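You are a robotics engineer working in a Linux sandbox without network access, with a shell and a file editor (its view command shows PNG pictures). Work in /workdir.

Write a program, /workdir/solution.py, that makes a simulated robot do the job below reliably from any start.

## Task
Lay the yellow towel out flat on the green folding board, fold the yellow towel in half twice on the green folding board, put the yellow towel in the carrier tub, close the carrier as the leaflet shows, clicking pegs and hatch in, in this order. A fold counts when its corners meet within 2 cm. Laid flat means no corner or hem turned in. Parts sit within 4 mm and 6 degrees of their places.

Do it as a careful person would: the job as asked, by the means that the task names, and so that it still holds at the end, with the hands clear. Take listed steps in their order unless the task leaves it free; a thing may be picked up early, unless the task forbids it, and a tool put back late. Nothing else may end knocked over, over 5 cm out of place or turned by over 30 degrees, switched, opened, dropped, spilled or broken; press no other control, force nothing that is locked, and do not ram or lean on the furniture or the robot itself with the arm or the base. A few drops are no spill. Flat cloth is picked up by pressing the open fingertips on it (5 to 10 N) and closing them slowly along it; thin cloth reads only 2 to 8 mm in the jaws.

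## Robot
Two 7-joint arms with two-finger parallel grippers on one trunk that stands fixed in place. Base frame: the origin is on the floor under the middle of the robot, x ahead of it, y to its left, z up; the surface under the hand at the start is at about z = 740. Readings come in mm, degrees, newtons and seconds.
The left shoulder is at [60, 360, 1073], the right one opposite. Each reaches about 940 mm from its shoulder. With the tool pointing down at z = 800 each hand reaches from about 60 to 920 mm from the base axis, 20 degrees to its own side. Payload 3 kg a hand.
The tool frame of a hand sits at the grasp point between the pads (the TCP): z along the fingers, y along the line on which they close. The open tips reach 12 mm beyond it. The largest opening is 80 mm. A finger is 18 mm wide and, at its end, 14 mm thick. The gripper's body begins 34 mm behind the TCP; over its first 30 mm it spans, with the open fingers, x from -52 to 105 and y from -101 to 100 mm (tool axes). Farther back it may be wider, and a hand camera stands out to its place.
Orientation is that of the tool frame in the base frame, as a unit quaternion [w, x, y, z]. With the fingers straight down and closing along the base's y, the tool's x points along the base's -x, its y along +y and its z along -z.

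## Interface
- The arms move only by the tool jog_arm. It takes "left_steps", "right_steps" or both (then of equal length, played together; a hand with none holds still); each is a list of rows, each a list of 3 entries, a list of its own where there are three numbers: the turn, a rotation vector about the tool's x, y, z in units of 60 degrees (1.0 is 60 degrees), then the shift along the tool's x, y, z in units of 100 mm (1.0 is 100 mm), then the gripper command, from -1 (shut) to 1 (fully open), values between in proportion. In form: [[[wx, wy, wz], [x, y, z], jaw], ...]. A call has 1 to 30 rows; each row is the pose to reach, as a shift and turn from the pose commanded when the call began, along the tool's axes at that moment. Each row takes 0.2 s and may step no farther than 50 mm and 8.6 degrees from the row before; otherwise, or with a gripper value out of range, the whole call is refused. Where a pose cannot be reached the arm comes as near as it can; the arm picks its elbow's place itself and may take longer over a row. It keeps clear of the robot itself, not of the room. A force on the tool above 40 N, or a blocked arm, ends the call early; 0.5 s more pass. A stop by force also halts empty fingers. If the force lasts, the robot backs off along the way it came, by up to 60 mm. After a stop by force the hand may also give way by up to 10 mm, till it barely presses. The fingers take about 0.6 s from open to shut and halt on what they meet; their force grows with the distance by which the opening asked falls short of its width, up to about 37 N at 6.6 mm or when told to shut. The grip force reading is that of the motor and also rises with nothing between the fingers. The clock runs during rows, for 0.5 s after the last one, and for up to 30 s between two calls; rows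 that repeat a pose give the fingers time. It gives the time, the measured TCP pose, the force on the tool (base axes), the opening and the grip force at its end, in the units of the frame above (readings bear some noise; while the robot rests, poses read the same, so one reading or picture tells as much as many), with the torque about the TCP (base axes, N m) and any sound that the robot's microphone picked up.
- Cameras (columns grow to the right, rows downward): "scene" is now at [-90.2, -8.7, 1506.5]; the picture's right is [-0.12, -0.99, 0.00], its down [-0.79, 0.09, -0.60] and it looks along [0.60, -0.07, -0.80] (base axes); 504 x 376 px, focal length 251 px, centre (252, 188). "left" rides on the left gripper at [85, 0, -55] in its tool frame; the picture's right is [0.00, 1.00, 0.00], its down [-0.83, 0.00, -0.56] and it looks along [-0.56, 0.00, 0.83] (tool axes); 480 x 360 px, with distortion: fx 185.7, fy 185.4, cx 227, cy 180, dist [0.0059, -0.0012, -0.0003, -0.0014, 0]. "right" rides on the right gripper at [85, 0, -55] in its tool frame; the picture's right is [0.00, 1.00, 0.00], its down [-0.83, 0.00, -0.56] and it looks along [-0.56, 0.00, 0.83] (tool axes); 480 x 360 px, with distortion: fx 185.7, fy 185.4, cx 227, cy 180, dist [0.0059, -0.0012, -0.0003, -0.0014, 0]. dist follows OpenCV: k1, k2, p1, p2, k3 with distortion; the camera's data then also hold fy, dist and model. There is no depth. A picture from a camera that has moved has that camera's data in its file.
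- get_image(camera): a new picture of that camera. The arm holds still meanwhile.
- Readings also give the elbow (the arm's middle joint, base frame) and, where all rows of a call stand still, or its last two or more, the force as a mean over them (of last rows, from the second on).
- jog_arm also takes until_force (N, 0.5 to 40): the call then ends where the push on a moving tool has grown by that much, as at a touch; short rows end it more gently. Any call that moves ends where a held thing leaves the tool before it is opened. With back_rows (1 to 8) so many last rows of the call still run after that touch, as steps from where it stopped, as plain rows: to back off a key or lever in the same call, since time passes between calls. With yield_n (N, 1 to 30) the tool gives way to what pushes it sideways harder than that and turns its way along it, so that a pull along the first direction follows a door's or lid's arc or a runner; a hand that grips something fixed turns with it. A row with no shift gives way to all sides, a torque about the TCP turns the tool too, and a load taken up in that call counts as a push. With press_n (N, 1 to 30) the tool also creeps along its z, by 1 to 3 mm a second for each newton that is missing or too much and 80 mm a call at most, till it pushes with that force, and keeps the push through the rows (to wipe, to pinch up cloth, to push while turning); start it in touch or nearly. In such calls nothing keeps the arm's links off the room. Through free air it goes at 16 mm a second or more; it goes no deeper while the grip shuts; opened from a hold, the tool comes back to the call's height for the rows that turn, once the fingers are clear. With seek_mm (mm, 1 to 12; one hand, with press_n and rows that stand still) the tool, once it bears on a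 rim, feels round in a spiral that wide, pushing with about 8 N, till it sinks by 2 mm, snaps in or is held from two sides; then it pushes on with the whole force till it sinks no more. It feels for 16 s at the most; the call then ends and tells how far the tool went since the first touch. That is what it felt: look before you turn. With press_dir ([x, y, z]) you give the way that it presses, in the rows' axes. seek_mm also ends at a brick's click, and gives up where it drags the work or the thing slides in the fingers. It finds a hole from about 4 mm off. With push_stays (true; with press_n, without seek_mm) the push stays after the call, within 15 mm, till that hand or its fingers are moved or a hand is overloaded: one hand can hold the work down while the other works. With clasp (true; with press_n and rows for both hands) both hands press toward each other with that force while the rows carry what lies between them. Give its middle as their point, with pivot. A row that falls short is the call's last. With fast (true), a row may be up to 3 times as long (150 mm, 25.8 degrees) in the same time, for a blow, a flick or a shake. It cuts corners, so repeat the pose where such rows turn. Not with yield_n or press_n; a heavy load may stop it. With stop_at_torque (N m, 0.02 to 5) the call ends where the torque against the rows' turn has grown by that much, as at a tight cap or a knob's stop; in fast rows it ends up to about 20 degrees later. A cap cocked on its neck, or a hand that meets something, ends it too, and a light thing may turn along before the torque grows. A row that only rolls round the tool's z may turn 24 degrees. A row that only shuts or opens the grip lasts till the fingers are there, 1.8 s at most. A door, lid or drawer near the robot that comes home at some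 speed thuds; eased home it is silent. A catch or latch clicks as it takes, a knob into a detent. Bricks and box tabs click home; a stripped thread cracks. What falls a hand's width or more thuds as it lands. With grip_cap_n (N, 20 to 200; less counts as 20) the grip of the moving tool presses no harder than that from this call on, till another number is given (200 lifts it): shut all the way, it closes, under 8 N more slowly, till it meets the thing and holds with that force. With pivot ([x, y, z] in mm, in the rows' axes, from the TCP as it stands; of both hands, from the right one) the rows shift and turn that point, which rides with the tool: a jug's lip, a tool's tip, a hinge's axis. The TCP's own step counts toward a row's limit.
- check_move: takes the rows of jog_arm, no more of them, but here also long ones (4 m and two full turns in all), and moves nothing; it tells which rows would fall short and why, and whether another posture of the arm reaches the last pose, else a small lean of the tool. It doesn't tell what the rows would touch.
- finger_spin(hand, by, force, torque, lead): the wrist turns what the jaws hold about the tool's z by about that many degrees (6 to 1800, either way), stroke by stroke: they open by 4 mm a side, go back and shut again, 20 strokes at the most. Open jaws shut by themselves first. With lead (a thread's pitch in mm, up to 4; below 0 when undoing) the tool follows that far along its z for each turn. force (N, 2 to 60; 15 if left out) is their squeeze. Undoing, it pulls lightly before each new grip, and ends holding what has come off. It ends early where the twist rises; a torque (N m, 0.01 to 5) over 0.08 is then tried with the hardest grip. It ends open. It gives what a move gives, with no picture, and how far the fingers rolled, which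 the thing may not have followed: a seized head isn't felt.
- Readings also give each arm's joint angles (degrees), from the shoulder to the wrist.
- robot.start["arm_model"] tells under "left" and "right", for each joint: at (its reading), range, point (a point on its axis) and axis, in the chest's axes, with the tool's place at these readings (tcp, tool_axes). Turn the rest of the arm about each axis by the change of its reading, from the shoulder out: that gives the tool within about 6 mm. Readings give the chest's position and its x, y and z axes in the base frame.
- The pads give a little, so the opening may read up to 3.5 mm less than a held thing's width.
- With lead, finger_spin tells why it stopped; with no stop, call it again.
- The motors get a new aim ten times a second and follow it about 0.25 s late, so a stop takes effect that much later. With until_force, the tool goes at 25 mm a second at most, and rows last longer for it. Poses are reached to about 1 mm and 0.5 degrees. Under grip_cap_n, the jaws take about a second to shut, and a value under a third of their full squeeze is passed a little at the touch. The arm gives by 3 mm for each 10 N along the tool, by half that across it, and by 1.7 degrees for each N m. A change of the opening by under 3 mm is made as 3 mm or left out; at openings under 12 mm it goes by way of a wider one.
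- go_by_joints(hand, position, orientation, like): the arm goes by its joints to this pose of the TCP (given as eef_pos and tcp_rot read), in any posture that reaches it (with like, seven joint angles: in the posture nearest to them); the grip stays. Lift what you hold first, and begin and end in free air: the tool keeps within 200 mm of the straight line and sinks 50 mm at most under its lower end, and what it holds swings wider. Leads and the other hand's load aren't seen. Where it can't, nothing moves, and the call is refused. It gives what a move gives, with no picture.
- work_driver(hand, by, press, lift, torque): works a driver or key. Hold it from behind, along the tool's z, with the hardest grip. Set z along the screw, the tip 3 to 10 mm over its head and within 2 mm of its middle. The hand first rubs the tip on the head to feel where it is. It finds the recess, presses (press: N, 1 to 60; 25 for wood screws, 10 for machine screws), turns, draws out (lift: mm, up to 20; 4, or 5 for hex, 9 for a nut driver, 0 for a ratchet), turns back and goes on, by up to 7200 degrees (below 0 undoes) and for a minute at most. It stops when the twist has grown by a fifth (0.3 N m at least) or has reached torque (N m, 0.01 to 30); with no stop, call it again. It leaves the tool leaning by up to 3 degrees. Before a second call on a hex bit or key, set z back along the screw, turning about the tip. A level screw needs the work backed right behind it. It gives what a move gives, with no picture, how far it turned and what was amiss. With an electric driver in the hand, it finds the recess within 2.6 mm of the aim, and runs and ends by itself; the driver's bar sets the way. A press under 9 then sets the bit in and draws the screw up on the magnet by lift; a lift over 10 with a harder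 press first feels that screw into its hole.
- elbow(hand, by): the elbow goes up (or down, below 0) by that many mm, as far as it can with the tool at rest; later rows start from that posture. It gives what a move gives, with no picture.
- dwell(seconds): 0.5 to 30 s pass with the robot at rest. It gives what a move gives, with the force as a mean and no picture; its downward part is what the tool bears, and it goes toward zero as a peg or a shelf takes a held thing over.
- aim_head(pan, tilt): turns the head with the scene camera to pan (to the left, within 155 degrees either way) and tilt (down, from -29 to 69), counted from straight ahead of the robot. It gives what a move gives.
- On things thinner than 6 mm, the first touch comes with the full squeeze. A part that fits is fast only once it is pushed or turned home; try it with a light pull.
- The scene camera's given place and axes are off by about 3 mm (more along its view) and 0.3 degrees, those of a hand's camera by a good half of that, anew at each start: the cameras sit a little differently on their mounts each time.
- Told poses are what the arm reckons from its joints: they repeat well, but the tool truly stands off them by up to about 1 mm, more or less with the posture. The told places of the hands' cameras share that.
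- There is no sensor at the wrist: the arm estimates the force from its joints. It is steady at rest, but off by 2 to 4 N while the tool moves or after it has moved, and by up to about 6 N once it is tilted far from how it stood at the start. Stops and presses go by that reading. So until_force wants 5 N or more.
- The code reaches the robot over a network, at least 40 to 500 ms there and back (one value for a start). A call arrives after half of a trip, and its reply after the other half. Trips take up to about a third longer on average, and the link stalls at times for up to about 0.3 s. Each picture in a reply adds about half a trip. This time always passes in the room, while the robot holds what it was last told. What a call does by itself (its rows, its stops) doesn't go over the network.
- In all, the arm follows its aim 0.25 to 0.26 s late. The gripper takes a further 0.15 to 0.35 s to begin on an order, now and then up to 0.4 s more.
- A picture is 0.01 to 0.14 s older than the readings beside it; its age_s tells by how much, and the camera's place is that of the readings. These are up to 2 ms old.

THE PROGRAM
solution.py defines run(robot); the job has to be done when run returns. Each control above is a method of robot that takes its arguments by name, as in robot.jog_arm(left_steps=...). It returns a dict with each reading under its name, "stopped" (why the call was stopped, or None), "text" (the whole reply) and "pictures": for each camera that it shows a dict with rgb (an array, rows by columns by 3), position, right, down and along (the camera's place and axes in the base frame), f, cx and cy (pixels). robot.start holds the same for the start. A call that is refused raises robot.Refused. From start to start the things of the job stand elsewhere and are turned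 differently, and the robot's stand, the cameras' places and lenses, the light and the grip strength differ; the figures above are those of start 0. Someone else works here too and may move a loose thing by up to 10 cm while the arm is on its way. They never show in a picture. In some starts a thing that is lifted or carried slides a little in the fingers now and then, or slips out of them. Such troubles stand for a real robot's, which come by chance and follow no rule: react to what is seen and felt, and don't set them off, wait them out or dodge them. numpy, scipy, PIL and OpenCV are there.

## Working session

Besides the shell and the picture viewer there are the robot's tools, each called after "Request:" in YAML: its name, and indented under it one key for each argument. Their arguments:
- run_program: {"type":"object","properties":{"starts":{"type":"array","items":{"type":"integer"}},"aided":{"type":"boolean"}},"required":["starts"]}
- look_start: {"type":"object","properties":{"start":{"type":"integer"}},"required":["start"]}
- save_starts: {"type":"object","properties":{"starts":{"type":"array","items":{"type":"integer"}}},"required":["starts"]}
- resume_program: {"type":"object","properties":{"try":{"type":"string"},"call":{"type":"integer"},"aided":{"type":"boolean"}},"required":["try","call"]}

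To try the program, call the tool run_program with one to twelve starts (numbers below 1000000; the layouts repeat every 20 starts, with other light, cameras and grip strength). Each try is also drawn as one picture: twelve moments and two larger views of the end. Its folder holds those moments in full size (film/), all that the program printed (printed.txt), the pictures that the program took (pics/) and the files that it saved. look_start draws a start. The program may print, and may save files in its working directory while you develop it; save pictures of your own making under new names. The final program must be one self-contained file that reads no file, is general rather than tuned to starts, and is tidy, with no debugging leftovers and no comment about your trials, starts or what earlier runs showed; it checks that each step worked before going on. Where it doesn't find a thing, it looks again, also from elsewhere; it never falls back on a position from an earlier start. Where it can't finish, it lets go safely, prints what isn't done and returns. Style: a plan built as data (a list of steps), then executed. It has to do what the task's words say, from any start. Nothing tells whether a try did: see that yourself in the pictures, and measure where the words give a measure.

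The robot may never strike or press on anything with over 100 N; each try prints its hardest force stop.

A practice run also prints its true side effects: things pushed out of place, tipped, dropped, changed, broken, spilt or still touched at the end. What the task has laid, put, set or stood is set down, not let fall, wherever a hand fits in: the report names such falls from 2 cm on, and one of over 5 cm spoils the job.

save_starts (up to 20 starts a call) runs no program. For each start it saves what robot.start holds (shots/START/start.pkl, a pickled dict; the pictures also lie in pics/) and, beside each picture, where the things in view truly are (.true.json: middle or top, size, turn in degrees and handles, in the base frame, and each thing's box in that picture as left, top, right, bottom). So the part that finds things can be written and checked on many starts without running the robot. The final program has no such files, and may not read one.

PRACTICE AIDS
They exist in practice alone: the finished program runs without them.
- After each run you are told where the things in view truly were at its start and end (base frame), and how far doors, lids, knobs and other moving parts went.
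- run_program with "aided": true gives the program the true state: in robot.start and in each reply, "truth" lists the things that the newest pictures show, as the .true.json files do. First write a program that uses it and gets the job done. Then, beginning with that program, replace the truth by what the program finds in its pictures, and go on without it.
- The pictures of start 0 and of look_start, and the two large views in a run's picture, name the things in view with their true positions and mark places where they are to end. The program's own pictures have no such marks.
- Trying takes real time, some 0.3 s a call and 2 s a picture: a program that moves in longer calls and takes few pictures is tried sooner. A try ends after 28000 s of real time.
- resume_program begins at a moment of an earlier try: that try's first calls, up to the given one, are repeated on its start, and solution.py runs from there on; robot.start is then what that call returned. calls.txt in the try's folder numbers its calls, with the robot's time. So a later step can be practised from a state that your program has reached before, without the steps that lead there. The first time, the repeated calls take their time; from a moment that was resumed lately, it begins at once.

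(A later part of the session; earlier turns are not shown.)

```bash
cd /workdir/dev; cat p6_towel.py
```

```text
# ---------------------------------------------------------------- the towel

LONG, WIDE, LAYER = 356.0, 258.0, 3.7
STRIPE, STRIPE_PITCH = 16.0, 60.0
WHITE_HEM, YELLOW_HEM = -5.0, 7.0
OVERHANGS, UPPER_LEFT = (10.0, 4.0), 13.0
VARIANT = None

End = collections.namedtuple('End', 'corner ahead inside')


def tip(points, direction):
    """The corner of a patch that juts out farthest in a direction."""
    depths = points @ direction
    return points[depths > depths.max() - 4].mean(0) + 2.5 * direction


class Outline:
    """The towel from above. Sides: near, right, far, left; corner i begins side i, counter-clockwise."""

    def __init__(self, picture, name, base, z):
        """name and base are the name and the frame of the dark thing on which the towel lies."""
        steps = np.arange(-320.0, 320.0)
        local = lattice(steps, steps, [z - base[2, 3]]).reshape(len(steps), len(steps), 3)
        grid = carry(base, local)
        ground = picture.colour('green' if name == 'board' else 'blue')
        ground, yellow, red, warmth = (picture.sample(layer, grid) for layer in
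                                       (ground, picture.colour('yellow'), picture.rgb[..., 0], picture.chroma @ [1, -1]))
        ground = (ground > 0.6) & (np.abs(local[..., :2]) < np.add(SHAPES[name][0][1][:2], 20)).all(-1)
        ground, core = (cv2.morphologyEx(mask.astype(np.uint8), cv2.MORPH_OPEN, np.ones((4, 4)))
                        for mask in (ground, yellow > 0.62))
        if min(core.sum(), ground.sum()) < 4000:
            raise Trouble(f'the towel is not to be seen on the {name}')
        ground = cv2.erode(cv2.fillConvexPoly(ground, cv2.convexHull(cv2.findNonZero(ground)), 1), np.ones((5, 5)))
        red = np.nan_to_num(red)
        red *= cv2.blur(core.astype(np.float32), (91, 91)) / (cv2.blur(red * core, (91, 91)) + 1e-3)
        beside = (cv2.dilate(core, np.ones((53, 1))) > 0) & (warmth > 0.09) & (np.abs(yellow - 0.36) > 0.09)
        cloth = (core > 0) | (red > 0.68) & (beside | (ground > 0))
        cloth = cv2.morphologyEx(cloth.astype(np.uint8), cv2.MORPH_OPEN, np.ones((3, 7)))
        _, labels = cv2.connectedComponents(cv2.morphologyEx(cloth, cv2.MORPH_CLOSE, np.ones((9, 7))))
        mask = (labels == np.bincount(labels[core > 0]).argmax()).astype(np.uint8)
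        rim = tuple(max(cv2.findContours(mask, cv2.RETR_EXTERNAL, cv2.CHAIN_APPROX_NONE)[0], key=len)[:, 0, ::-1].T)
        self.eye = picture.position
        self.points, self.yellow, self.rim = grid[mask > 0], core[mask > 0] > 0, grid[rim]
        self.hidden = (cv2.dilate(np.isnan(yellow).astype(np.uint8), np.ones((7, 7)))[rim] > 0).mean()
        shade = cv2.morphologyEx(cv2.blur(red, (5, 5)), cv2.MORPH_BLACKHAT, np.ones((1, 31)))
        shade = np.clip(shade - 0.08, 1e-6, None) * cv2.erode(mask, np.ones((15, 15)))
        self.ridge = np.tensordot(shade, grid, 2) / max(shade.sum(), 1e-9)
        yaw = heading(base[:, 0])
        yaw += wrap(cv2.minAreaRect(self.rim[:, :2].astype(np.float32))[2] - yaw, 90)
        self.normals = np.array([toward(yaw + 180 + 90 * side) for side in range(4)])
        self.ahead, self.left = self.normals[2:]
        self.diagonals = unit(self.normals + np.roll(self.normals, 1, 0))
        self.corners = np.array([tip(self.points, diagonal) for diagonal in self.diagonals])
        self.blunt = (self.points @ self.diagonals.T > (self.corners * self.diagonals).sum(1) - 20).sum(0) / 400
        self.centre = at_height((self.rim @ self.normals.T).max(0) @ self.normals / 2, z)

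    def lengths(self):
        return np.linalg.norm(np.roll(self.corners, -1, 0) - self.corners, axis=1)

    def along(self, side, share):
        return self.corners[side] * (1 - share) + self.corners[(side + 1) % 4] * share

    def raised(self, points, z):
        """Where points truly are if they lie at that height."""
        return self.eye + (points - self.eye) * (z - self.eye[2]) / (self.centre[2] - self.eye[2])

    def flap(self):
        """For a corner that is turned in: where it lies and where it belongs. None if there is none."""
        corner = self.blunt.argmax()
        neighbour, way = self.corners[3 - corner], self.normals[0 if corner < 2 else 2]
        offsets = self.rim - neighbour
        side = offsets[(np.abs(offsets @ way - 55) < 35) & (np.abs(offsets @ self.left) < 25)]
        slope = np.polyfit(side @ way, side @ self.left, 1)[0] if len(side) > 30 else 0
        proper = neighbour + WIDE * unit(way + slope * self.left)
        distances = np.linalg.norm(self.raised(self.rim, BOARD_TOP + 11) - proper, axis=1)
        if self.blunt[corner] < 1.7 or distances.min() < 22:
            return None
        inward = unit(self.rim[distances < distances.min() + 6].mean(0) - proper)
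        return proper + (2 * distances.min() - 14) * inward, proper

    def misplacement(self, side):
        """How the two corners of a side would have to move to make a true rectangle with the opposite side."""
        ends, across = self.corners[[side, side - 3]], self.corners[[side - 1, side - 2]]
        return across + (WIDE, LONG)[side % 2] * np.cross(unit(across[1] - across[0]), Z) - ends

    def end(self, end, hem, z):
        """The top layer at the left (0) or right (1) near corner, by its stripes; hem is where its first one begins.

        Gives its corner, and how far that lies ahead of and inside the layer under it.
        """
        out = self.normals[3 - 2 * end]
        depths, inside = self.points @ self.ahead, (self.corners[end] - self.points) @ out

        def matches(edge, chosen, depth):
            behind = depths[chosen] - edge
            return ((behind - hem) % STRIPE_PITCH < STRIPE) != self.yellow[chosen], (behind > 1) & (behind < depth)

        strip, near = (inside > 20) & (inside < 38), inside < 38
        edge = max(depths[strip].min() + np.arange(-6, 40, 0.5),
                   key=lambda edge: np.logical_and(*matches(edge, strip, 90)).sum())
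        agree, band = matches(edge, near, 33)
        columns = np.histogram(inside[near][agree & band], np.arange(-12, 39, 2))[0]
        top = 38 - 2 * np.clip(columns / 32 - 1, 0, 0.7).sum() / 0.7
        outer = 38 - band.sum() / 32
        corner = self.corners[end] + (edge - self.corners[end] @ self.ahead) * self.ahead - top * out
        corner, shown = self.raised(corner, z), edge - np.percentile(depths[near & self.yellow], 0.5) + 4
        hidden = 0.0 if depths[strip].max() - edge < WIDE / 2 + 10 else -26.0
        return End(corner, shown if shown > 0 else hidden, (self.corners[end] - corner) @ out - outer)


def arc(start, end, height, count):
    return [start + (end - start) * (1 - np.cos(angle)) / 2 + height * np.sin(angle) * Z
            for angle in np.linspace(0, np.pi, count + 1)[1:]]


def lay(start, way, drop, count):
    """Points along which hanging cloth is drawn out as it is lowered."""
    return [start + way * (share + np.sin(share * np.pi / 2)) / 2 - drop * share * Z
            for share in np.linspace(0, 1, count + 1)[1:]]


class Towel:
    """Smoothing, folding and stowing the towel."""

    def __init__(self, hands, eyes):
        self.hands, self.eyes, self.things = hands, eyes, hands.things
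        self.place = self.shape = self.ends = self.aim = None

    def look(self, layers, base='board', hands=HANDS, whole=True):
        """The outline from straight above, with nothing of it behind the fingers."""
        z = (BOARD_TOP if base == 'board' else TABLE + 4) + LAYER * layers
        for attempt in range(3):
            place, self.place = self.things[base][:3, 3] if self.place is None else self.place, None
            height = {1: 290, 2: 220, 4: 200}[layers] + 40 * attempt
            views = []
            for lean in (16, 23, 30):
                rotation = tool(0, lean - CAMERA_LEAN)
                eye = at_height(place, z + height) - 1.3 * height * np.tan(np.radians(lean - 14)) * X
                views.append(frame(eye - rotation @ CAMERA_AT, rotation))
            hand, number, angles = self.hands.choose(hands, [[view] for view in views], OPEN, np.arange(3) / 3)
            self.hands.travel(hand, views[number], angles, OPEN, alone=whole)
            picture = self.eyes.take(hand)
            self.eyes.find(picture, base)
            shape = self.shape = Outline(picture, base, self.things[base], z)
            self.place = shape.centre
            log('SHAPE', shape.corners[:, :2].round().astype(int), 'len', shape.lengths().round().astype(int), 'blunt', shape.blunt, 'hid', shape.hidden * 100, 'area', len(shape.points) / 1000)
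            self.eyes.robot.towel()
            if shape.hidden < 0.02 or not whole:
                return shape
        raise Trouble('the towel cannot be seen whole')

    def postures(self, hands, points, closing, opening, **options):
        """Choose the hand and how it faces for work along some points, with the jaws closing that way (or any)."""
        yaws = range(-135, 181, 45) if closing is None else heading(closing) + np.array([-90, 90])
        choices = lattice(yaws, (0, -12, 12, -24, 24))
        turns = [tool(yaw, lean) for yaw, lean in choices]
        courses = [[frame(point, rotation) for point in [points[0] + 45 * Z, *points]] for rotation in turns]
        hand, number, angles = self.hands.choose(hands, courses, opening, np.abs(choices[:, 1]) / 8)
        self.hands.travel(hand, courses[number][0], angles, opening, **options)
        return hand, turns[number]

    def press(self, poses, force):
        """Put the open fingertips on the cloth."""
        if self.hands.through({hand: [shifted(pose, 4 * Z)] for hand, pose in poses.items()}, step=14):
            raise Trouble('something is in the way above the towel')
        self.hands.follow({hand: [(self.hands.pose(hand), self.hands.grip[hand])] * 6 for hand in poses}, press_n=force)

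    def gather(self, paths, force):
        """Shut the jaws along the cloth; a stop on the way only means that the cloth gave."""
        for _ in range(5):
            if not self.hands.follow(paths, press_n=force):
                return
            widest = max(self.hands.opening(hand) for hand in paths)
            for hand, path in paths.items():
                path = [row for row in path if row[1] < widest - 1] or path[-3:]
                paths[hand] = [(shifted(pose, (self.hands.pose(hand) - path[0][0])[2, 3] * Z), opening)
                               for pose, opening in path]

    def pinch(self, poses, force):
        self.press(poses, force)
        openings = [*np.arange(self.hands.grip[next(iter(poses))] - 3.5, 0, -3.5), 0, 0, 0, 0]
        self.gather({hand: [(self.hands.pose(hand), opening) for opening in openings] for hand in poses}, force)

    def check_hold(self, hands, least):
        if any(self.hands.opening(hand) < least for hand in hands):
            raise Trouble('the towel is not in the jaws')

    def sweep(self, ways):
        """Carry cloth through points, one row for each."""
        stopped = self.hands.follow({hand: [(frame(point, rotation), 0) for point in points]
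                                     for hand, (points, rotation) in ways.items()})
        if stopped:
            raise Trouble(f'with the towel, the hand was {stopped}')

    def let_go(self, hands, openings, away=0.0):
        self.hands.jaws(hands, *openings)
        self.hands.through({hand: [shifted(self.hands.pose(hand), away + rise * Z) for rise in (30, 70)]
                            for hand in hands}, step=15)

    def drag(self, ways, opening, layers):
        """Slide the top layer under the fingertips; each way is a start, a shift and how the jaws lie."""
        poses, shifts = {}, {}
        for hands, (start, shift, closing) in ways.items():
            start = at_height(start, BOARD_TOP + layers * LAYER + TIP)
            hand, rotation = self.postures(hands, [start, start + shift], closing, opening, alone=len(ways) == 1)
            poses[hand], shifts[hand] = frame(start, rotation), shift
        self.press(poses, 6)
        self.hands.through({hand: [shifted(self.hands.pose(hand), shifts[hand])] for hand in poses}, step=5, press_n=6)
        self.hands.through({hand: [shifted(self.hands.pose(hand), 45 * Z)] for hand in poses}, step=15)

    def pull(self, shape, side, shift):
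        """Drag a side by its middle; the first part of the way only takes up slack."""
        out = shape.normals[side]
        log('PULL', side, shift)
        self.drag({HANDS: (shape.along(side, 0.5) - 14 * out, shift + 5 * out, np.cross(Z, out))}, OPEN, 1)

    def turn_out(self, point, proper):
        """Pinch a corner that is turned in and lay it in its place."""
        out = unit(proper - point)
        start = at_height(point + 12.5 * out, BOARD_TOP + 2 * LAYER + TIP)
        way = proper - point - 33 * out
        log('FLAP', point, proper)
        hand, rotation = self.postures(HANDS, [start, start + way + 10 * Z], out, 34)
        self.pinch({hand: frame(start, rotation)}, 6)
        start = self.hands.pose(hand)[:3, 3]
        if self.hands.opening(hand) > 1.2:
            rises = ((0, 25), (0.5, 55), (1, 10))
            self.hands.through({hand: [frame(start + share * way + rise * Z, rotation) for share, rise in rises]}, step=15)
        self.let_go([hand], [40] * 4, 10 * out)

    def iron(self, shape, corner):
        """Stroke a corner outward just above the cloth, and press out the kink that the pinch has left."""
        out = shape.diagonals[corner]
        start, end = (at_height(shape.corners[corner] - inset * out, BOARD_TOP + LAYER + TIP + 2) for inset in (50, 15))
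        hand, rotation = self.postures(HANDS, [start, end], np.cross(Z, out), 0)
        self.hands.through({hand: [frame(start, rotation)]}, step=10, until_force=6)
        self.hands.through({hand: [frame(end, rotation)]}, step=6)
        self.hands.jaws([hand], *[0] * 8, press_n=6)
        self.hands.through({hand: [shifted(self.hands.pose(hand), 45 * Z)]}, step=15, opening=12)

    def smooth(self, shape, short):
        """Draw out the rucks across a side that falls short of its length, toward the end that they are nearer."""
        side = short.argmax()
        end = max((side - 1) % 4, (side + 1) % 4, key=lambda end: (shape.ridge - shape.centre) @ shape.normals[end])
        if short[side - 2] > 18:
            return self.pull(shape, end, min(shape.misplacement(end), key=np.linalg.norm))
        end = max((side - 1) % 4, (side + 1) % 4, key=lambda end: self.lag(shape, side, end))
        corner = end if end == (side + 1) % 4 else side
        log('CORNER', corner, end, short[side])
        self.drag({HANDS: (shape.corners[corner] - 36 * shape.diagonals[corner],
                           short[side] * shape.normals[end], None)}, 8, 1)

    def lag(self, shape, side, end):
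        """How far the corner between a side and an end lags behind the rest of that end."""
        corner = end if end == (side + 1) % 4 else side
        return np.percentile(shape.rim @ shape.normals[end], 96) - shape.corners[corner] @ shape.normals[end]

    def lay_flat(self):
        pinched = set()
        for _ in range(12):
            shape = self.look(1)
            flap, short = shape.flap(), np.array([LONG, WIDE, LONG, WIDE]) - shape.lengths()
            local = carry(np.linalg.inv(self.things['board']), shape.corners)[:, :2]
            room = np.array(SHAPES['board'][0][1][:2])
            inward = np.clip(-room - local.min(0), 0, None) - np.clip(local.max(0) - room, 0, None)
            if flap:
                self.turn_out(*flap)
                pinched.add(shape.blunt.argmax())
            elif pinched:
                self.iron(shape, pinched.pop())
            elif short.max() > 9:
                self.smooth(shape, short)
            elif np.abs(inward).max() > 10:
                shift = self.things['board'][:3, :2] @ inward
                self.pull(shape, (shape.normals @ shift).argmax(), shift)
            else:
                return
        raise Trouble('the towel does not come to lie flat')

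    def end_poses(self, edge, inward, rotation, layers, wide, most):
        """The closing of a grasp over an edge: the inner finger pins the stack, the outer one shoves from the board."""
        thick, side = layers * LAYER + 0.2, np.sign(rotation[:, 1] @ inward)
        inner = at_height(edge + (wide - 9) * inward, BOARD_TOP + thick)
        rows = []
        for opening in [*np.arange(wide, 0, -3.5), 0, 0, 0]:
            gap = max(opening, 16 + 2 * layers)
            rolled = turn(np.cross(inward, Z), min(most, np.degrees(np.arcsin(thick / (gap + 14))))) @ rotation
            rows.append((frame(inner - rolled @ [0, side * gap / 2, TIP], rolled), opening))
        return rows

    def take_edge(self, hands, edge, inward, layers, wide, most, sequels):
        """Grasp all layers at an edge; sequels gives, for a way of facing, the courses that the hand may take next."""
        choices = []
        for lean, side in lattice((0, -8, 8), (-90, 90)):
            rotation = tool(heading(inward) + side, lean)
            rows = self.end_poses(edge, inward, rotation, layers, wide, most)
            grasp = [shifted(rows[at][0], lift * Z) for at, lift in ((0, 50), (0, 4), (-1, 4))]
            choices += [([*grasp, *sequel], abs(lean) / 5, rows, rotation) for sequel in sequels(rotation)]
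        courses, prices, _, _ = zip(*choices)
        hand, number, angles = self.hands.choose(hands, courses, 40, np.array(prices))
        course, _, rows, rotation = choices[number]
        self.hands.travel(hand, course[0], angles, wide)
        self.press({hand: rows[0][0]}, 7)
        sunk = (self.hands.pose(hand) - rows[0][0])[2, 3] * Z
        self.gather({hand: [(shifted(pose, sunk), opening) for pose, opening in rows[1:]]}, 7)
        self.check_hold([hand], 1.5 * layers)
        return hand, rotation, course[3:]

    def fold_once(self):
        """Lift the towel by its long middle line with both hands, and lay the two hanging halves down together."""
        shape = self.shape
        board, ahead, left = self.things['board'], shape.ahead, shape.left
        points = {LEFT: shape.along(3, 0.5) - 28 * left, RIGHT: shape.along(1, 0.5) + 28 * left}
        points = {hand: at_height(point, BOARD_TOP + LAYER + TIP) for hand, point in points.items()}
        move = at_height(carry(board, [np.clip(550 - board[0, 3], 40, 100), 24, 0]) - shape.centre, 0)
        turns = {hand: self.postures([hand], [point, point + move + 6 * Z], ahead, 44, alone=False)[1]
                 for hand, point in points.items()}
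        self.pinch({hand: frame(point, turns[hand]) for hand, point in points.items()}, 7)
        self.check_hold(HANDS, 3)
        ways = {}
        for hand, point in points.items():
            start = self.hands.pose(hand)[:3, 3]
            top = at_height(point + move - 138 * ahead + 1.5 * SIDE[hand] * left, BOARD_TOP + TIP + 142)
            touched = top + 35 * ahead - 29 * Z
            ways[hand] = ([*np.linspace(start, start + 142 * Z, 8)[1:], *np.linspace(start + 142 * Z, top, 7)[1:],
                           *np.linspace(top, touched, 5)[1:], *lay(touched, 110 * ahead, 103, 14)], turns[hand])
        self.sweep(ways)
        self.let_go(HANDS, (12, 24, 36, 36, 36))
        self.place = shape.centre + move - WIDE / 4 * ahead

    def even_up(self):
        """Slide the corners of the upper layer onto those of the lower one.

        The upper layer will be the inner one of the next fold and come out too long; half of that is shared out now.
        """
        for attempt in range(6):
            shape = self.look(2)
            ends = self.ends = [shape.end(end, WHITE_HEM, BOARD_TOP + z) for end, z in enumerate((18, 9.5))]
            log('LAYERS', *[x for end in ends for x in (end.corner[:2], end.ahead, end.inside)])
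            if shape.lengths()[[1, 3]].max() > 0.75 * WIDE:
                raise Trouble('the towel has not been folded')
            aheads = [-end.ahead * (abs(end.ahead) > 9) if end.ahead or attempt else overhang
                      for end, overhang in zip(ends, OVERHANGS)]
            across = 0 if abs(ends[1].ahead) > 9 else UPPER_LEFT - ends[1].inside
            if abs(across) < 4 and not any(aheads):
                return
            self.drag({(hand,): (end.corner + 30 * shape.ahead - 26 * SIDE[hand] * shape.left,
                                 1.08 * (across * shape.left + ahead * shape.ahead), shape.ahead)
                       for hand, end, ahead in zip(HANDS, ends, aheads)}, 16, 2)
        raise Trouble('the corners of the first fold do not meet')

    def right_edge(self):
        """Where the once-folded towel is taken for the second fold."""
        corner = self.ends[1].corner - self.ends[1].inside * self.shape.left
        return corner + 56 * unit(at_height(self.shape.corners[2] - corner, 0))

    def in_the_way(self):
        """The things that the hand would meet when it takes the right end."""
        rows = self.end_poses(self.right_edge(), self.shape.left, tool(heading(self.shape.ahead)), 2, 60, 13)
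        balls = posed(hand_balls(40), [pose for pose, _ in rows])
        return [name for name, pose in self.things.items() if name != 'board'
                and clearance(balls, [box(pose, *corners) for corners in SHAPES[kind_of(name)]]).min() < 8]

    def fold_twice(self):
        """Take both layers at the right end, and lay that end on the left one."""
        hands, (left, right), edge = self.hands, self.ends, self.right_edge()
        inward = unit(at_height(left.corner - right.corner, 0))
        ahead = np.cross(inward, Z)
        self.aim = left.corner - left.ahead / 2 * ahead - UPPER_LEFT * inward
        goal = at_height(self.aim + 52 * ahead - 50 * inward, BOARD_TOP + 36)
        log('AIM', left.corner[:2], left.ahead, self.aim[:2])
        hand, rotation, _ = self.take_edge([RIGHT], edge, inward, 2, 60, 13, lambda rotation: [[frame(goal, rotation)]])
        start = hands.pose(hand)[:3, 3] + 18 * Z
        hands.move(hand, frame(start, rotation), step=5)
        self.check_hold([hand], 5)
        self.sweep({hand: (arc(start, goal, 108, 24), rotation)})
        self.let_go([hand], (20, 35, 45, 45, 45))
        self.place = self.aim + WIDE / 4 * ahead - LONG / 4 * inward

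    def match_corners(self):
        """See that the top corner lies on the others, and slide it there if it does not."""
        for attempt in range(5):
            shape = self.look(4)
            excess = np.abs(shape.lengths() - np.tile([LONG, WIDE], 2) / 2).max()
            if excess > 45:
                raise Trouble('the towel has not been folded twice')
            top = shape.end(0, YELLOW_HEM, BOARD_TOP + 22)
            miss = at_height(self.aim - top.corner, 0)
            log('TOP', *top, 'miss', miss)
            moved_whole = np.linalg.norm(miss) > 35 and excess < 20
            if moved_whole or np.linalg.norm(miss) < 6 + attempt:
                return
            self.drag({HANDS: (top.corner + 40 * shape.ahead - 36 * shape.left, miss + 2 * unit(miss), shape.ahead)}, 16, 4)
        raise Trouble('the corners of the second fold do not meet')

    def stow(self):
        """Take all layers near their open corner, and draw the hanging towel out on the floor of the tub."""
        hands, tub = self.hands, self.eyes.look('tub')
        shape = self.look(4)
        share, wide, before, beyond, retreat = VARIANT
        inward, edge = shape.ahead, shape.along(0, share)
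        edge = edge + ((shape.rim - edge)[np.abs((shape.rim - edge) @ shape.left) < 12] @ inward).min() * inward
        edge = shape.raised(edge, BOARD_TOP + 12)
        held = at_height(edge + (wide - 18) * inward, TABLE + 37)
        hang = ((shape.corners - held) @ inward).max() + 8
        lifted = held + 0.5 * hang * inward + (hang + 90) * Z

        def sequels(rotation):
            for spin in (-90, 90):
                quarter = turn(Z, heading(tub[:, 0]) + spin - heading(inward))
                middle = tub[:3, 3] + quarter @ shape.left * (shape.left @ (held - shape.centre) - 10)
                end = at_height(middle - beyond * quarter @ inward, held[2])
                top = at_height(middle + before * quarter @ inward, TABLE + TIP + 22 + hang)
                yield [frame(lifted, rotation), frame(top + 60 * Z, quarter @ rotation), frame(end + 50 * Z, quarter @ rotation)]

        hand, rotation, course = self.take_edge(HANDS, edge, inward, 4, wide, 20, sequels)
        lifted, top, end = (shifted(pose, -lift * Z) for pose, lift in zip(course, (0, 60, 50)))
        log('STOW', hang, top[:3, 3], end[:3, 3], hand, hands.opening(hand)); self.snap(hand, 'shut')
        start = hands.pose(hand)[:3, 3]
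        hands.move(hand, *(frame(start + (lifted[:3, 3] - start) * [along, along, up], rotation)
                           for along, up in ((0.05, 0.13), (0.43, 0.4), (0.8, 0.65), (1, 1))), step=12, within=15)
        self.check_hold([hand], 5)
        hands.move(hand, shifted(top, 60 * Z), step=20, hold=3, within=15)
        change = self.eyes.shift_of('tub')
        log('SHIFT', change[:2, 3])
        top, end = change @ top, change @ end
        hands.move(hand, shifted(top, 60 * Z), top, step=12, within=15)
        first, last = top[:3, 3], end[:3, 3]
        touched = first + 0.25 * at_height(last - first, 0) - 0.2 * hang * Z
        points = [*np.linspace(first, touched, 6)[1:], *lay(touched, at_height(last - touched, 0), (touched - last)[2], 14)]
        self.sweep({hand: (points, end[:3, :3])})
        self.snap(hand, 'laid')
        back = unit(at_height(first - last, 0))
        hands.follow({hand: [(shifted(end, back * (opening - 12) * retreat), opening) for opening in (25, 35, 45, 50, 50, 50)]})
        self.let_go([hand], [50])
        self.snap(hand, 'free')
        self.place = self.things['tub'][:3, 3]

    def snap(self, hand, tag):
        self.eyes.robot.get_image(camera=hand); log('SNAP', tag); self.eyes.robot.towel()

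    def tuck_in(self):
        """See that nothing of the towel lies on the rim of the tub, and push in what does."""
        *half, rim = SHAPES['tub'][0][1]
        inside = np.array([half[0] - 8, half[1] - 8, rim])
        for _ in range(4):
            shape = self.look(4, 'tub')
            tub = self.things['tub']
            local = carry(np.linalg.inv(tub), shape.raised(shape.points[shape.yellow], TABLE + rim))
            over = (local - np.clip(local, -inside, inside)) * [1, 1, 0]
            depths = np.linalg.norm(over, axis=1)
            log('INTUB', np.abs(local[:, :2]).max(0))
            if (depths > 0).sum() < 60:
                return
            if (depths > 0).mean() > 0.5:
                break
            out, middle = tub[:3, :3] @ unit(over.mean(0)), carry(tub, local[depths > 0].mean(0)) + (TIP + 5) * Z
            start, end = middle + (depths.max() + 16) * out, middle - (depths.max() / 2 + 36) * out
            hand, rotation = self.postures(HANDS, [start, end], np.cross(Z, out), 16)
            self.hands.through({hand: [frame(start, rotation), frame(end, rotation)]}, step=8, until_force=8)
            self.hands.through({hand: [shifted(self.hands.pose(hand), 45 * Z)]}, step=15)
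        raise Trouble('the towel does not lie in the tub')

    def release(self):
        """Lower what cloth a hand still holds, and open it."""
        hands = self.hands
        shut = [hand for hand in hands.free() if hands.grip[hand] < 10]
        holding = [hand for hand in shut if hands.opening(hand) > 1.2]
        if holding:
            hands.through({hand: [shifted(hands.pose(hand), min(BOARD_TOP + 36 - hands.pose(hand)[2, 3], 0) * Z)]
                           for hand in holding}, step=6, until_force=8)
        if shut:
            self.let_go(shut, (15, 30, 40, 40))
```

```bash
cd /workdir/dev; cat p7_parts.py p8_plan.py
```

```text
# ---------------------------------------------------------------- handling the rigid parts

Grip = collections.namedtuple('Grip', 'pose width opening fits price')
Reach = collections.namedtuple('Reach', 'cost pose angles')
Move = collections.namedtuple('Move', 'cost hand grip take put origin goal')
NOWHERE = Reach(np.inf, None, None)

# Each part's place: the thing it goes into, its pose there, and how deep it sinks in.
HOMES = {
    'cover': ('tub', frame([0, 0, SEAT]), 9.0),
    'peg near': ('cover', frame([-146, 0, 17]), 18.0),
    'peg far': ('cover', frame([146, 0, 17]), 18.0),
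    'hatch': ('cover', frame([-80, 0, PLATE + 12.7]), 6.8),
    'bottle': ('cover', frame([85, 0, PLATE + 32]), 11.0),
}
CLICKING = ('peg', 'hatch')
REGRIP = 1.5


def grips(kind):
    """The ways to hold a part, as the tool in the part's frame; those for tight spots have a price."""
    if kind == 'cover':
        return [Grip(frame([0, 0, 102], tool(yaw, lean)), 14, 40, True, 0)
                for yaw in (-90, 90) for lean in (0, -15, 15, -30, 30)]
    leans = {'peg': (3, 6, 12, 20, 60, 75, 90, 105, 120, 135), 'hatch': (0, 15, 30),
             'bottle': (0, 20, 40, 55, 65, 75, 90, 105, 120)}[kind]
    width, ways = 2 * RADII[kind], []
    for lean in sorted({sign * lean for lean in leans for sign in (-1, 1)}):
        cosine, sine = abs(np.cos(np.radians(lean))), abs(np.sin(np.radians(lean)))
        end_on = abs(lean) <= 30
        along = 15 if kind == 'bottle' else (TIP * cosine + 9 * sine - 5.5) * end_on
        rise = max(TIP * sine + 9 * cosine + 1.5 - RADII[kind], 5 * (kind == 'peg' and end_on)) * (kind != 'hatch')
        shifts = (0, -15, -34) if kind == 'bottle' and abs(lean) > 50 else (0,)
        for shift, more in itertools.product(shifts, (0,) if end_on else (0, 3, 6.5)):
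            if rise + more < 7:
                pose = frame([-np.sign(lean) * (rise + more), 0, along + shift], tool(0, lean))
                ways += [Grip(pose, width, width + slack, kind != 'peg' or end_on, more / 6 - shift / 100 + price)
                         for slack, price in ((20, 0), (9, 0.5))]
    for side in (-90, 90):
        if kind == 'bottle':
            ways.append(Grip(frame([17, 0, -5.5], turn(X, side) @ tool(0, -90)), 75, OPEN, False, 3))
        if kind == 'peg':
            for skew, middle, width, price in ((0, -9, 35, 0.3), (20, -8, 35, 1), (-20, -8, 35, 1), (70, 0, 23, 1), (-70, 0, 23, 1)):
                ways += [Grip(frame([rise, 0, middle], turn(X, side + skew) @ tool(0, -90)), width, width + slack, False,
                              price + more) for rise in (3.5, 6) for slack, more in ((18, 0), (9, 0.5))]
    return ways


def outline_balls(kind):
    """A thing as points all over its boxes."""
    return np.vstack([lattice(*(np.linspace(a, b, int((b - a) / 40) + 2) for a, b in zip(low, high)), [0])
                      for low, high in SHAPES[kind]])


def hover(pose, share=1.0):
    """Where the hand waits and looks before it takes something, or a share of the way there."""
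    return shifted(pose, share * (65 * Z if pose[2, 2] < -0.85 else 28 * Z - 42 * pose[:3, 2]))


class Parts:
    """Taking, re-gripping and fitting the cover, the pegs, the hatch and the bottle."""

    def __init__(self, hands, eyes):
        self.hands, self.eyes, self.things = hands, eyes, hands.things
        self.held = None
        self.fitted = {}
        self.missed = collections.defaultdict(list)

    def home(self, name):
        base, pose, _ = HOMES[name]
        return self.things[base] @ pose

    def rests(self, name):
        """Free places where a part can be set down to be gripped anew."""
        kind, board, cover = kind_of(name), self.things['board'], self.things['cover']
        if kind == 'cover':
            places = [board @ level(0, y, 16, yaw) for y in (40, -20) for yaw in range(0, 360, 45)]
        elif kind == 'hatch':
            places = [board @ frame([x, y, 16 + 19.5]) for x, y in ((0, 40), (0, -60))]
        else:
            places = [board @ lying(0, 20, 16 + RADII[kind], yaw) for yaw in range(0, 360, 30)]
        if kind == 'peg':
            places += [cover @ lying(x, side * 79, PLATE + 10, -90 * side) for x in (-37.5, 37.5, 100) for side in (-1, 1)]
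        return self.vacant(name, places, ('board', 'cover'))

    def vacant(self, name, places, floors):
        room = clearance(posed(outline_balls(kind_of(name)), places), self.hands.obstacles([name, *floors])[1:])
        return [place for place, free in zip(places, room) if free > 15]

    def reaches(self, name, places, ways):
        """The best way to each grip at each place, by hand, place and grip. The part lies at the first place."""
        hands, best = self.hands, collections.defaultdict(lambda: NOWHERE)
        groups = collections.defaultdict(list)
        spins = np.array([level(0, 0, 0, spin) for spin in ([0] if name == 'cover' else range(0, 360, 9))])
        for (where, place), (how, grip) in itertools.product(enumerate(places), enumerate(ways)):
            poses = place @ spins[::1 if abs(place[2, 2]) < 0.7 else 2] @ grip.pose
            usable = (np.abs(poses[:, 2, 1]) < (0.32 if where == 0 else 0.17)) & (poses[:, 2, 2] < 0.02)
            groups[grip.opening] += [(where, how, pose) for pose in poses[usable]]
        for opening, group in filter(lambda item: item[1], groups.items()):
            wheres, hows, poses = (np.array(column) for column in zip(*group))
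            balls = posed(hand_balls(opening, 2), poses)
            free = clearance(balls, hands.obstacles([name])) > 0.5
            if not free.any():
                continue
            wheres, hows, poses, balls = wheres[free], hows[free], poses[free], balls[free]
            risk = 1.0 * (clearance(balls, hands.obstacles([name], 3.5)) < 0.5)
            for missed in self.missed[name]:
                risk += 2 * (np.abs((poses[:, :3, 1:3] * missed[:3, 1:3]).sum(1)).min(1) > 0.93)
            prices = 0.3 * (1 + poses[:, 2, 2]) + 2 * np.abs(poses[:, 2, 1]) + risk * (wheres == 0)
            shares = [0.7 if np.allclose(place, self.home(name)) else 1.0 for place in places]
            courses = [[hover(pose, shares[where]), hover(pose, 0.35), pose] for where, pose in zip(wheres, poses)]
            for hand in HANDS:
                costs, angles = hands.rate(hand, courses, opening, [name])
                for where, how, pose, cost, posture in zip(wheres, hows, poses, costs + prices, angles):
                    if cost < best[hand, where, how].cost:
                        best[hand, where, how] = Reach(cost, pose, posture)
        return best

    def moves(self, name, places):
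        """A function that gives the best move of a part between two of the places, by their numbers."""
        ways = grips(kind_of(name))
        takes = self.reaches(name, places[:1], ways)
        costs = [min(takes[hand, 0, how].cost for hand in HANDS) + grip.price for how, grip in enumerate(ways)]
        ways = [grip for how, grip in enumerate(ways) if not grip.price or how in np.argsort(costs)[:8]]
        best = self.reaches(name, places, ways)

        def move(start, end, home=False):
            options = [Move(best[hand, start, how].cost + best[hand, end, how].cost + grip.price, hand, grip,
                            best[hand, start, how], best[hand, end, how], places[start], None if home else places[end])
                       for hand in HANDS for how, grip in enumerate(ways) if grip.fits or not home]
            return min(options, key=lambda option: option.cost)
        return move

    def plan(self, name):
        """The next move of a part: straight home if one grip serves both ends, else to a rest on the way."""
        places = [self.things[name], self.home(name), *self.rests(name)]
        move, rests = self.moves(name, places), range(2, len(places))
        onward = {rest: move(rest, 1, True).cost + REGRIP for rest in rests}
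        onward = {rest: min(onward[rest], *(move(rest, other).cost + REGRIP + onward[other] for other in rests))
                  for rest in rests}
        direct = move(0, 1, True)
        hides_home = name == 'cover' and places[0][2, 3] > BOARD_TOP + 10
        chains = [] if hides_home else [(direct.cost, direct)]
        chains += [(move(0, rest).cost + onward[rest], move(0, rest)) for rest in rests]
        cost, first = min(chains, key=lambda chain: chain[0], default=(np.inf, direct))
        log('PLAN', name, 'direct', direct.cost, 'best', cost, first.hand, first.goal[:3, 3] if first.goal is not None else 'home', *([] if not np.isfinite(cost) else ['take z', (first.take.pose[:3, 2] * 10).round().astype(int), first.take.cost, 'put z', (first.put.pose[:3, 2] * 10).round().astype(int), first.put.cost, 'w', first.grip.width, first.grip.opening]))
        if not np.isfinite(cost):
            raise Trouble(f'there is no way to take the {name} to its place')
        return first

    def put_aside(self, name, away):
        """Lift a thing and set it down a little farther that way."""
        places = self.vacant(name, [shifted(self.things[name], far * away + aside * np.cross(Z, away))
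                                    for far, aside in lattice((45, 70), (0, -30, 30))], ())
        move = self.moves(name, [self.things[name], *places])
        best = min((move(0, end + 1) for end in range(len(places))), key=lambda option: option.cost, default=NOWHERE)
        if not np.isfinite(best.cost):
            raise Trouble(f'there is no room to put the {name} aside')
        self.take(name, best)
        self.set_down(best.put, best.goal)

    def check_hold(self):
        name, move = self.held
        if not move.grip.width - 5 < self.hands.opening(move.hand) < move.grip.width + 3:
            raise Trouble(f'the {name} is not in the jaws as it should be')

    def sight(self, name, move):
        """Wait above a part and look at it; gives the tool pose that takes it, or None if it is not seen there."""
        before, planned = self.things[name], move.take.pose
        self.hands.travel(move.hand, hover(planned), move.take.angles, OPEN)
        picture = self.eyes.take(move.hand)
        if not self.eyes.find(picture, name):
            return None
        now, sight = self.things[name], unit(before[:3, 3] - picture.position)
        goal, shift = now @ np.linalg.inv(before) @ planned, (now - before)[:3, 3]
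        if sight[2] > -0.4:
            across = unit(np.cross(sight, Z))
            goal = shifted(planned, across * (across @ shift))
        elif name != 'cover' and now[2, 2] * before[2, 2] > 0.7:
            goal = shifted(planned, shift)
        log('CORR', name, goal[:3, 3] - planned[:3, 3], angle_between(goal, planned), LASTSCORE[0] * 100)
        return goal if np.linalg.norm((goal - planned)[:3, 3]) < 14 and angle_between(goal, planned) < 14 else None

    def take(self, name, move):
        """Grip and lift a part. If it is not seen from above its grip, a look from elsewhere must show it unmoved."""
        hands, hand, before = self.hands, move.hand, self.things[name]
        goal = self.sight(name, move)
        if goal is None:
            self.things[name] = before
            now, goal = self.eyes.look(name, [hand]), move.take.pose
            log('AGAIN', name, (now - before)[:3, 3])
            if np.linalg.norm((now - before)[:3, 3]) > 4 or now[:, 2] @ before[:, 2] < 0.98 or name == 'cover':
                raise Trouble(f'the {name} has moved')
            hands.travel(hand, hover(goal), move.take.angles)
        self.missed[name].append(goal)
        hands.move(hand, hover(goal), hold=2, opening=move.grip.opening)
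        hands.move(hand, hover(goal, 0.4), step=15, until_force=12)
        hands.move(hand, goal, step=5, until_force=10)
        hands.jaws([hand], *np.arange(move.grip.opening - 3.5, move.grip.width - 4, -3.5), 0)
        self.held = name, move._replace(take=move.take._replace(pose=goal), origin=self.things[name])
        self.check_hold()
        hands.load[hand] = posed(outline_balls(kind_of(name)), [np.linalg.inv(move.grip.pose)])[0]
        del self.things[name]
        hands.move(hand, shifted(goal, 12 * Z), shifted(goal, 45 * Z), step=8)
        self.check_hold()
        self.missed[name].clear()

    def carry_to(self, reach, height):
        """Bring what is held to that height above a tool pose."""
        hand, above = self.held[1].hand, shifted(reach.pose, height * Z)
        self.hands.travel(hand, above, self.hands.arms[hand].refine(above[None], reach.angles[None])[0][0])

    def let_go(self):
        hands, (_, move) = self.hands, self.held
        pose = hands.pose(move.hand)
        hands.jaws([move.hand], min(hands.opening(move.hand) + 5, OPEN), move.grip.opening)
        self.held, hands.load[move.hand] = None, NO_LOAD
        hands.through({move.hand: [hover(pose, 0.35), hover(pose, 0.7)]}, step=12)

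    def set_down(self, reach, place):
        name, move = self.held
        self.carry_to(reach, 40)
        if self.hands.opening(move.hand) > 3:
            self.hands.through({move.hand: [shifted(reach.pose, -0.5 * Z)]}, step=3, until_force=7)
            self.things[name] = place
        self.let_go()

    def put_back(self):
        """Set what is still held down where it was taken; if the grip failed or lost it, just open."""
        if self.held:
            move = self.held[1]
            if len(self.hands.load[move.hand]) and self.hands.opening(move.hand) > 3:
                self.hands.through({move.hand: [shifted(self.hands.pose(move.hand), 40 * Z)]}, step=8)
                self.set_down(move.take, move.origin)
            else:
                self.let_go()

    def push(self, hand, force, rows, **options):
        """Press straight down; tells if the arm could do so."""
        down = (-Z @ self.hands.pose(hand)[:3, :3]).tolist()
        stopped = self.hands.jaws([hand], *[0] * rows, press_n=force, press_dir=down, **options)
        log('PUSH', force, options, self.hands.pose(hand)[:3, 3])
        return not stopped and 'out of reach' not in self.hands.reading['text']

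    def push_till_snap(self, hand, *forces):
        for force in forces:
            if 'snap' in self.hands.heard or not self.push(hand, force, 8):
                break

    def line_up(self, reach, height):
        """Bring a held part above its hole, and look past it at the cover; gives the reach that leads in."""
        hands, (name, move) = self.hands, self.held
        for _ in range(3):
            self.carry_to(reach, height)
            self.check_hold()
            before, picture = self.things['cover'], self.eyes.take(move.hand)
            picture.seen &= ~picture.cover_up(carry(picture.hand, hands.load[move.hand][:, :3]), 6)
            self.eyes.find(picture, 'cover')
            if self.things['cover'][2, 3] != before[2, 3] or angle_between(self.things['cover'], before) > 45:
                self.things['cover'] = before
                log('LINE', name, 'unseen', LASTSCORE[0] * 100)
            aimed, reach = reach, reach._replace(pose=self.things['cover'] @ np.linalg.inv(before) @ reach.pose)
            log('LINE', name, (reach.pose - aimed.pose)[:3, 3], angle_between(reach.pose, aimed.pose), LASTSCORE[0] * 100)
            if span(reach.pose[:3, 3], aimed.pose[:3, 3]) < 7:
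                return reach
        raise Trouble(f'the hole for the {name} cannot be made out')

    def sink(self, reach):
        """Lower what is held into its place, feeling for the way if it lands on the rim; tells if it has clicked."""
        hands, (name, move) = self.hands, self.held
        depth = HOMES[name][2]
        if name == 'cover':
            self.carry_to(reach, depth + 22)
        else:
            reach = self.line_up(reach, depth + 22 + 17 * (name == 'bottle'))
        self.check_hold()
        hands.forget('snap')
        hands.through({move.hand: [shifted(reach.pose, rise * Z) for rise in (depth + 14, -7)]}, step=2, until_force=7)
        lack = (hands.pose(move.hand) - reach.pose)[2, 3]
        log('LACK', (hands.pose(move.hand) - reach.pose)[:3, 3], hands.force(move.hand), np.array(hands.reading[move.hand + '_wrist_torque']) * 100)
        entered = depth - (4.5 if name == 'cover' else 3.5)
        if entered < lack < depth + 25:
            self.push(move.hand, 12, 2, seek_mm=7)
            lack = (hands.pose(move.hand) - reach.pose)[2, 3]
            log('LACK', (hands.pose(move.hand) - reach.pose)[:3, 3])
        if not -5.5 < lack < entered and 'snap' not in hands.heard:
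            raise Trouble(f'the {name} does not go in')
        if kind_of(name) not in CLICKING and lack > 1.5:
            self.push(move.hand, 9, 8)
        if kind_of(name) in CLICKING:
            self.push_till_snap(move.hand, 11, 17, 24)
            lack = (hands.pose(move.hand) - reach.pose)[2, 3]
            log('LACK', (hands.pose(move.hand) - reach.pose)[:3, 3])
            found = frame(at_height(hands.pose(move.hand)[:3, 3], reach.pose[2, 3]), reach.pose[:3, :3])
            self.things['cover'] = shifted(self.things['cover'], (found - reach.pose)[:3, 3])
            self.fitted[name] = move.hand, reach._replace(pose=np.linalg.inv(self.things['cover']) @ found)
        self.things[name] = self.home(name)
        self.let_go()
        return 'snap' in hands.heard and lack < 4

    def press_home(self, name):
        """Push on a part's top with the shut fingertips; tells how far it then stands proud."""
        hands, (hand, reach) = self.hands, self.fitted[name]
        pose = self.things['cover'] @ reach.pose
        if span(hands.pose(hand)[:3, 3], pose[:3, 3]) > 30:
            hands.travel(hand, hover(pose, 0.7), reach.angles)
        top = self.home(name)[2, 3] + PROFILES[kind_of(name)][-1][0]
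        pose = frame(at_height(pose[:3, 3], top + np.abs(pose[2, :3]) @ [9, 0, TIP]), pose[:3, :3])
        hands.move(hand, shifted(pose, 28 * Z), opening=0, hold=4)
        hands.forget('snap')
        hands.through({hand: [shifted(pose, -2 * Z)]}, step=3, until_force=7)
        self.push_till_snap(hand, 14, 22, 30)
        lack = (hands.pose(hand) - pose)[2, 3]
        log('PROUD', name, lack)
        hands.through({hand: [shifted(pose, 30 * Z)]}, step=12)
        return lack

    def check_place(self, name):
        """See that a part lies where it belongs; the carrier may have shifted a little under it."""
        home = self.home(name)
        pose = self.eyes.look(name)
        log('CHECK', name, (pose - home)[:3, 3], LASTSCORE[0] * 100, self.hands.heard)
        if name == 'cover':
            fine = span(pose[:3, 3], home[:3, 3]) < 15 and abs((pose - home)[2, 3]) < 4 and angle_between(pose, home) < 6
        else:
            if span(pose[:3, 3], home[:3, 3]) > 4:
                self.eyes.look('cover')
            fine = np.linalg.norm((pose - self.home(name))[:3, 3]) < 5 and pose[2, 2] > 0.99
        if not fine:
            raise Trouble(f'the {name} is not in its place')

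    def insert(self, name):
        """Bring a part into its place, by way of rests where it has to be gripped anew; tells if it has clicked."""
        if name != 'cover':
            self.eyes.look('cover')
        for _ in range(5):
            self.eyes.look(name)
            move = self.plan(name)
            if move.goal is None and name == 'cover':
                self.eyes.look('tub', [move.hand])
                move = self.plan(name)
            self.take(name, move)
            if move.goal is None:
                return self.sink(move.put)
            self.set_down(move.put, move.goal)
        raise Trouble(f'the {name} never came to lie so that it could be fitted')

    def place(self, name):
        self.insert(name)
        self.check_place(name)

    def click_in(self, name):
        """A part that has clicked is never pulled out again, only pressed; so are the others if one came loose."""
        hands = self.hands
        if name in self.fitted or not self.insert(name):
            clicked, lack = 'snap' in hands.heard, self.press_home(name)
            clicked |= 'snap' in hands.heard
            if lack > (3.5 if clicked else 1.2):
                if not clicked:
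                    del self.fitted[name]
                raise Trouble(f'the {name} does not click in')
        if 'pop' in hands.heard:
            hands.forget('pop')
            for other in self.fitted:
                if self.press_home(other) > 3.5:
                    raise Trouble(f'the {other} has come loose')


# ---------------------------------------------------------------- the job

# back: how many steps earlier the work is taken up again after trouble.
Step = collections.namedtuple('Step', 'words worker action arguments back', defaults=((), 0))

PLAN = [
    Step('find the things', 'eyes', 'take_stock'),
    Step('lay the towel out flat on the board', 'towel', 'lay_flat'),
    Step('fold the towel in half', 'towel', 'fold_once', back=1),
    Step('bring the corners of the first fold together', 'towel', 'even_up', back=2),
    Step('make room for the second fold', 'job', 'make_room'),
    Step('fold the towel in half again', 'towel', 'fold_twice', back=2),
    Step('bring the corners of the second fold together', 'towel', 'match_corners'),
    Step('put the towel in the tub', 'towel', 'stow'),
    Step('see that the towel lies in the tub', 'towel', 'tuck_in', back=1),
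    Step('set the cover on the tub', 'parts', 'place', ('cover',)),
    Step('click the near peg in', 'parts', 'click_in', ('peg near',)),
    Step('click the far peg in', 'parts', 'click_in', ('peg far',)),
    Step('click the hatch in', 'parts', 'click_in', ('hatch',)),
    Step('stand the bottle in the cover', 'parts', 'place', ('bottle',)),
    Step('take the hands away', 'job', 'retire'),
]
TRIES = 4


class Job:
    """Works through a plan, trying a step again after trouble."""

    def __init__(self, robot):
        self.hands = Hands(robot)
        self.eyes = Eyes(robot, self.hands)
        self.towel, self.parts, self.job = Towel(self.hands, self.eyes), Parts(self.hands, self.eyes), self

    def make_room(self):
        for _ in range(3):
            self.eyes.look('cover')
            movable = [name for name in self.towel.in_the_way() if name in HOMES]
            if not movable:
                return
            self.eyes.look(movable[0])
            self.parts.put_aside(movable[0], -self.towel.shape.left)

    def retire(self):
        for hand in HANDS:
            self.hands.park(hand)

    def attempt(self, action, *arguments):
        """Run an action; tells what went wrong, if anything did."""
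        try:
            action(*arguments)
        except Exception as setback:
            log('TROUBLE', repr(setback), '' if isinstance(setback, Trouble) else traceback.format_exc()[-600:])
            return str(setback) or repr(setback)
        return None

    def recover(self):
        """Set down what is held, and leave the hands open and off the things."""
        for action in (self.parts.put_back, self.towel.release, self.hands.lift_off):
            self.attempt(action)

    def execute(self, plan):
        """Gives the steps that are not done."""
        failures, number = collections.Counter(), 0
        while number < len(plan):
            step = plan[number]
            log('==', step.words, self.hands.robot.n)
            trouble = self.attempt(getattr(getattr(self, step.worker), step.action), *step.arguments)
            if trouble is None:
                number += 1
                continue
            print(f'Could not {step.words}: {trouble}.')
            self.recover()
            failures[number] += 1
            if failures[number] == TRIES:
                self.attempt(self.retire)
                break
            number -= step.back
        return plan[number:]


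def run(robot):
    left = Job(robot).execute(PLAN)
    print('Not done: ' + '; '.join(step.words for step in left) + '.' if left else 'The job is done.')
```

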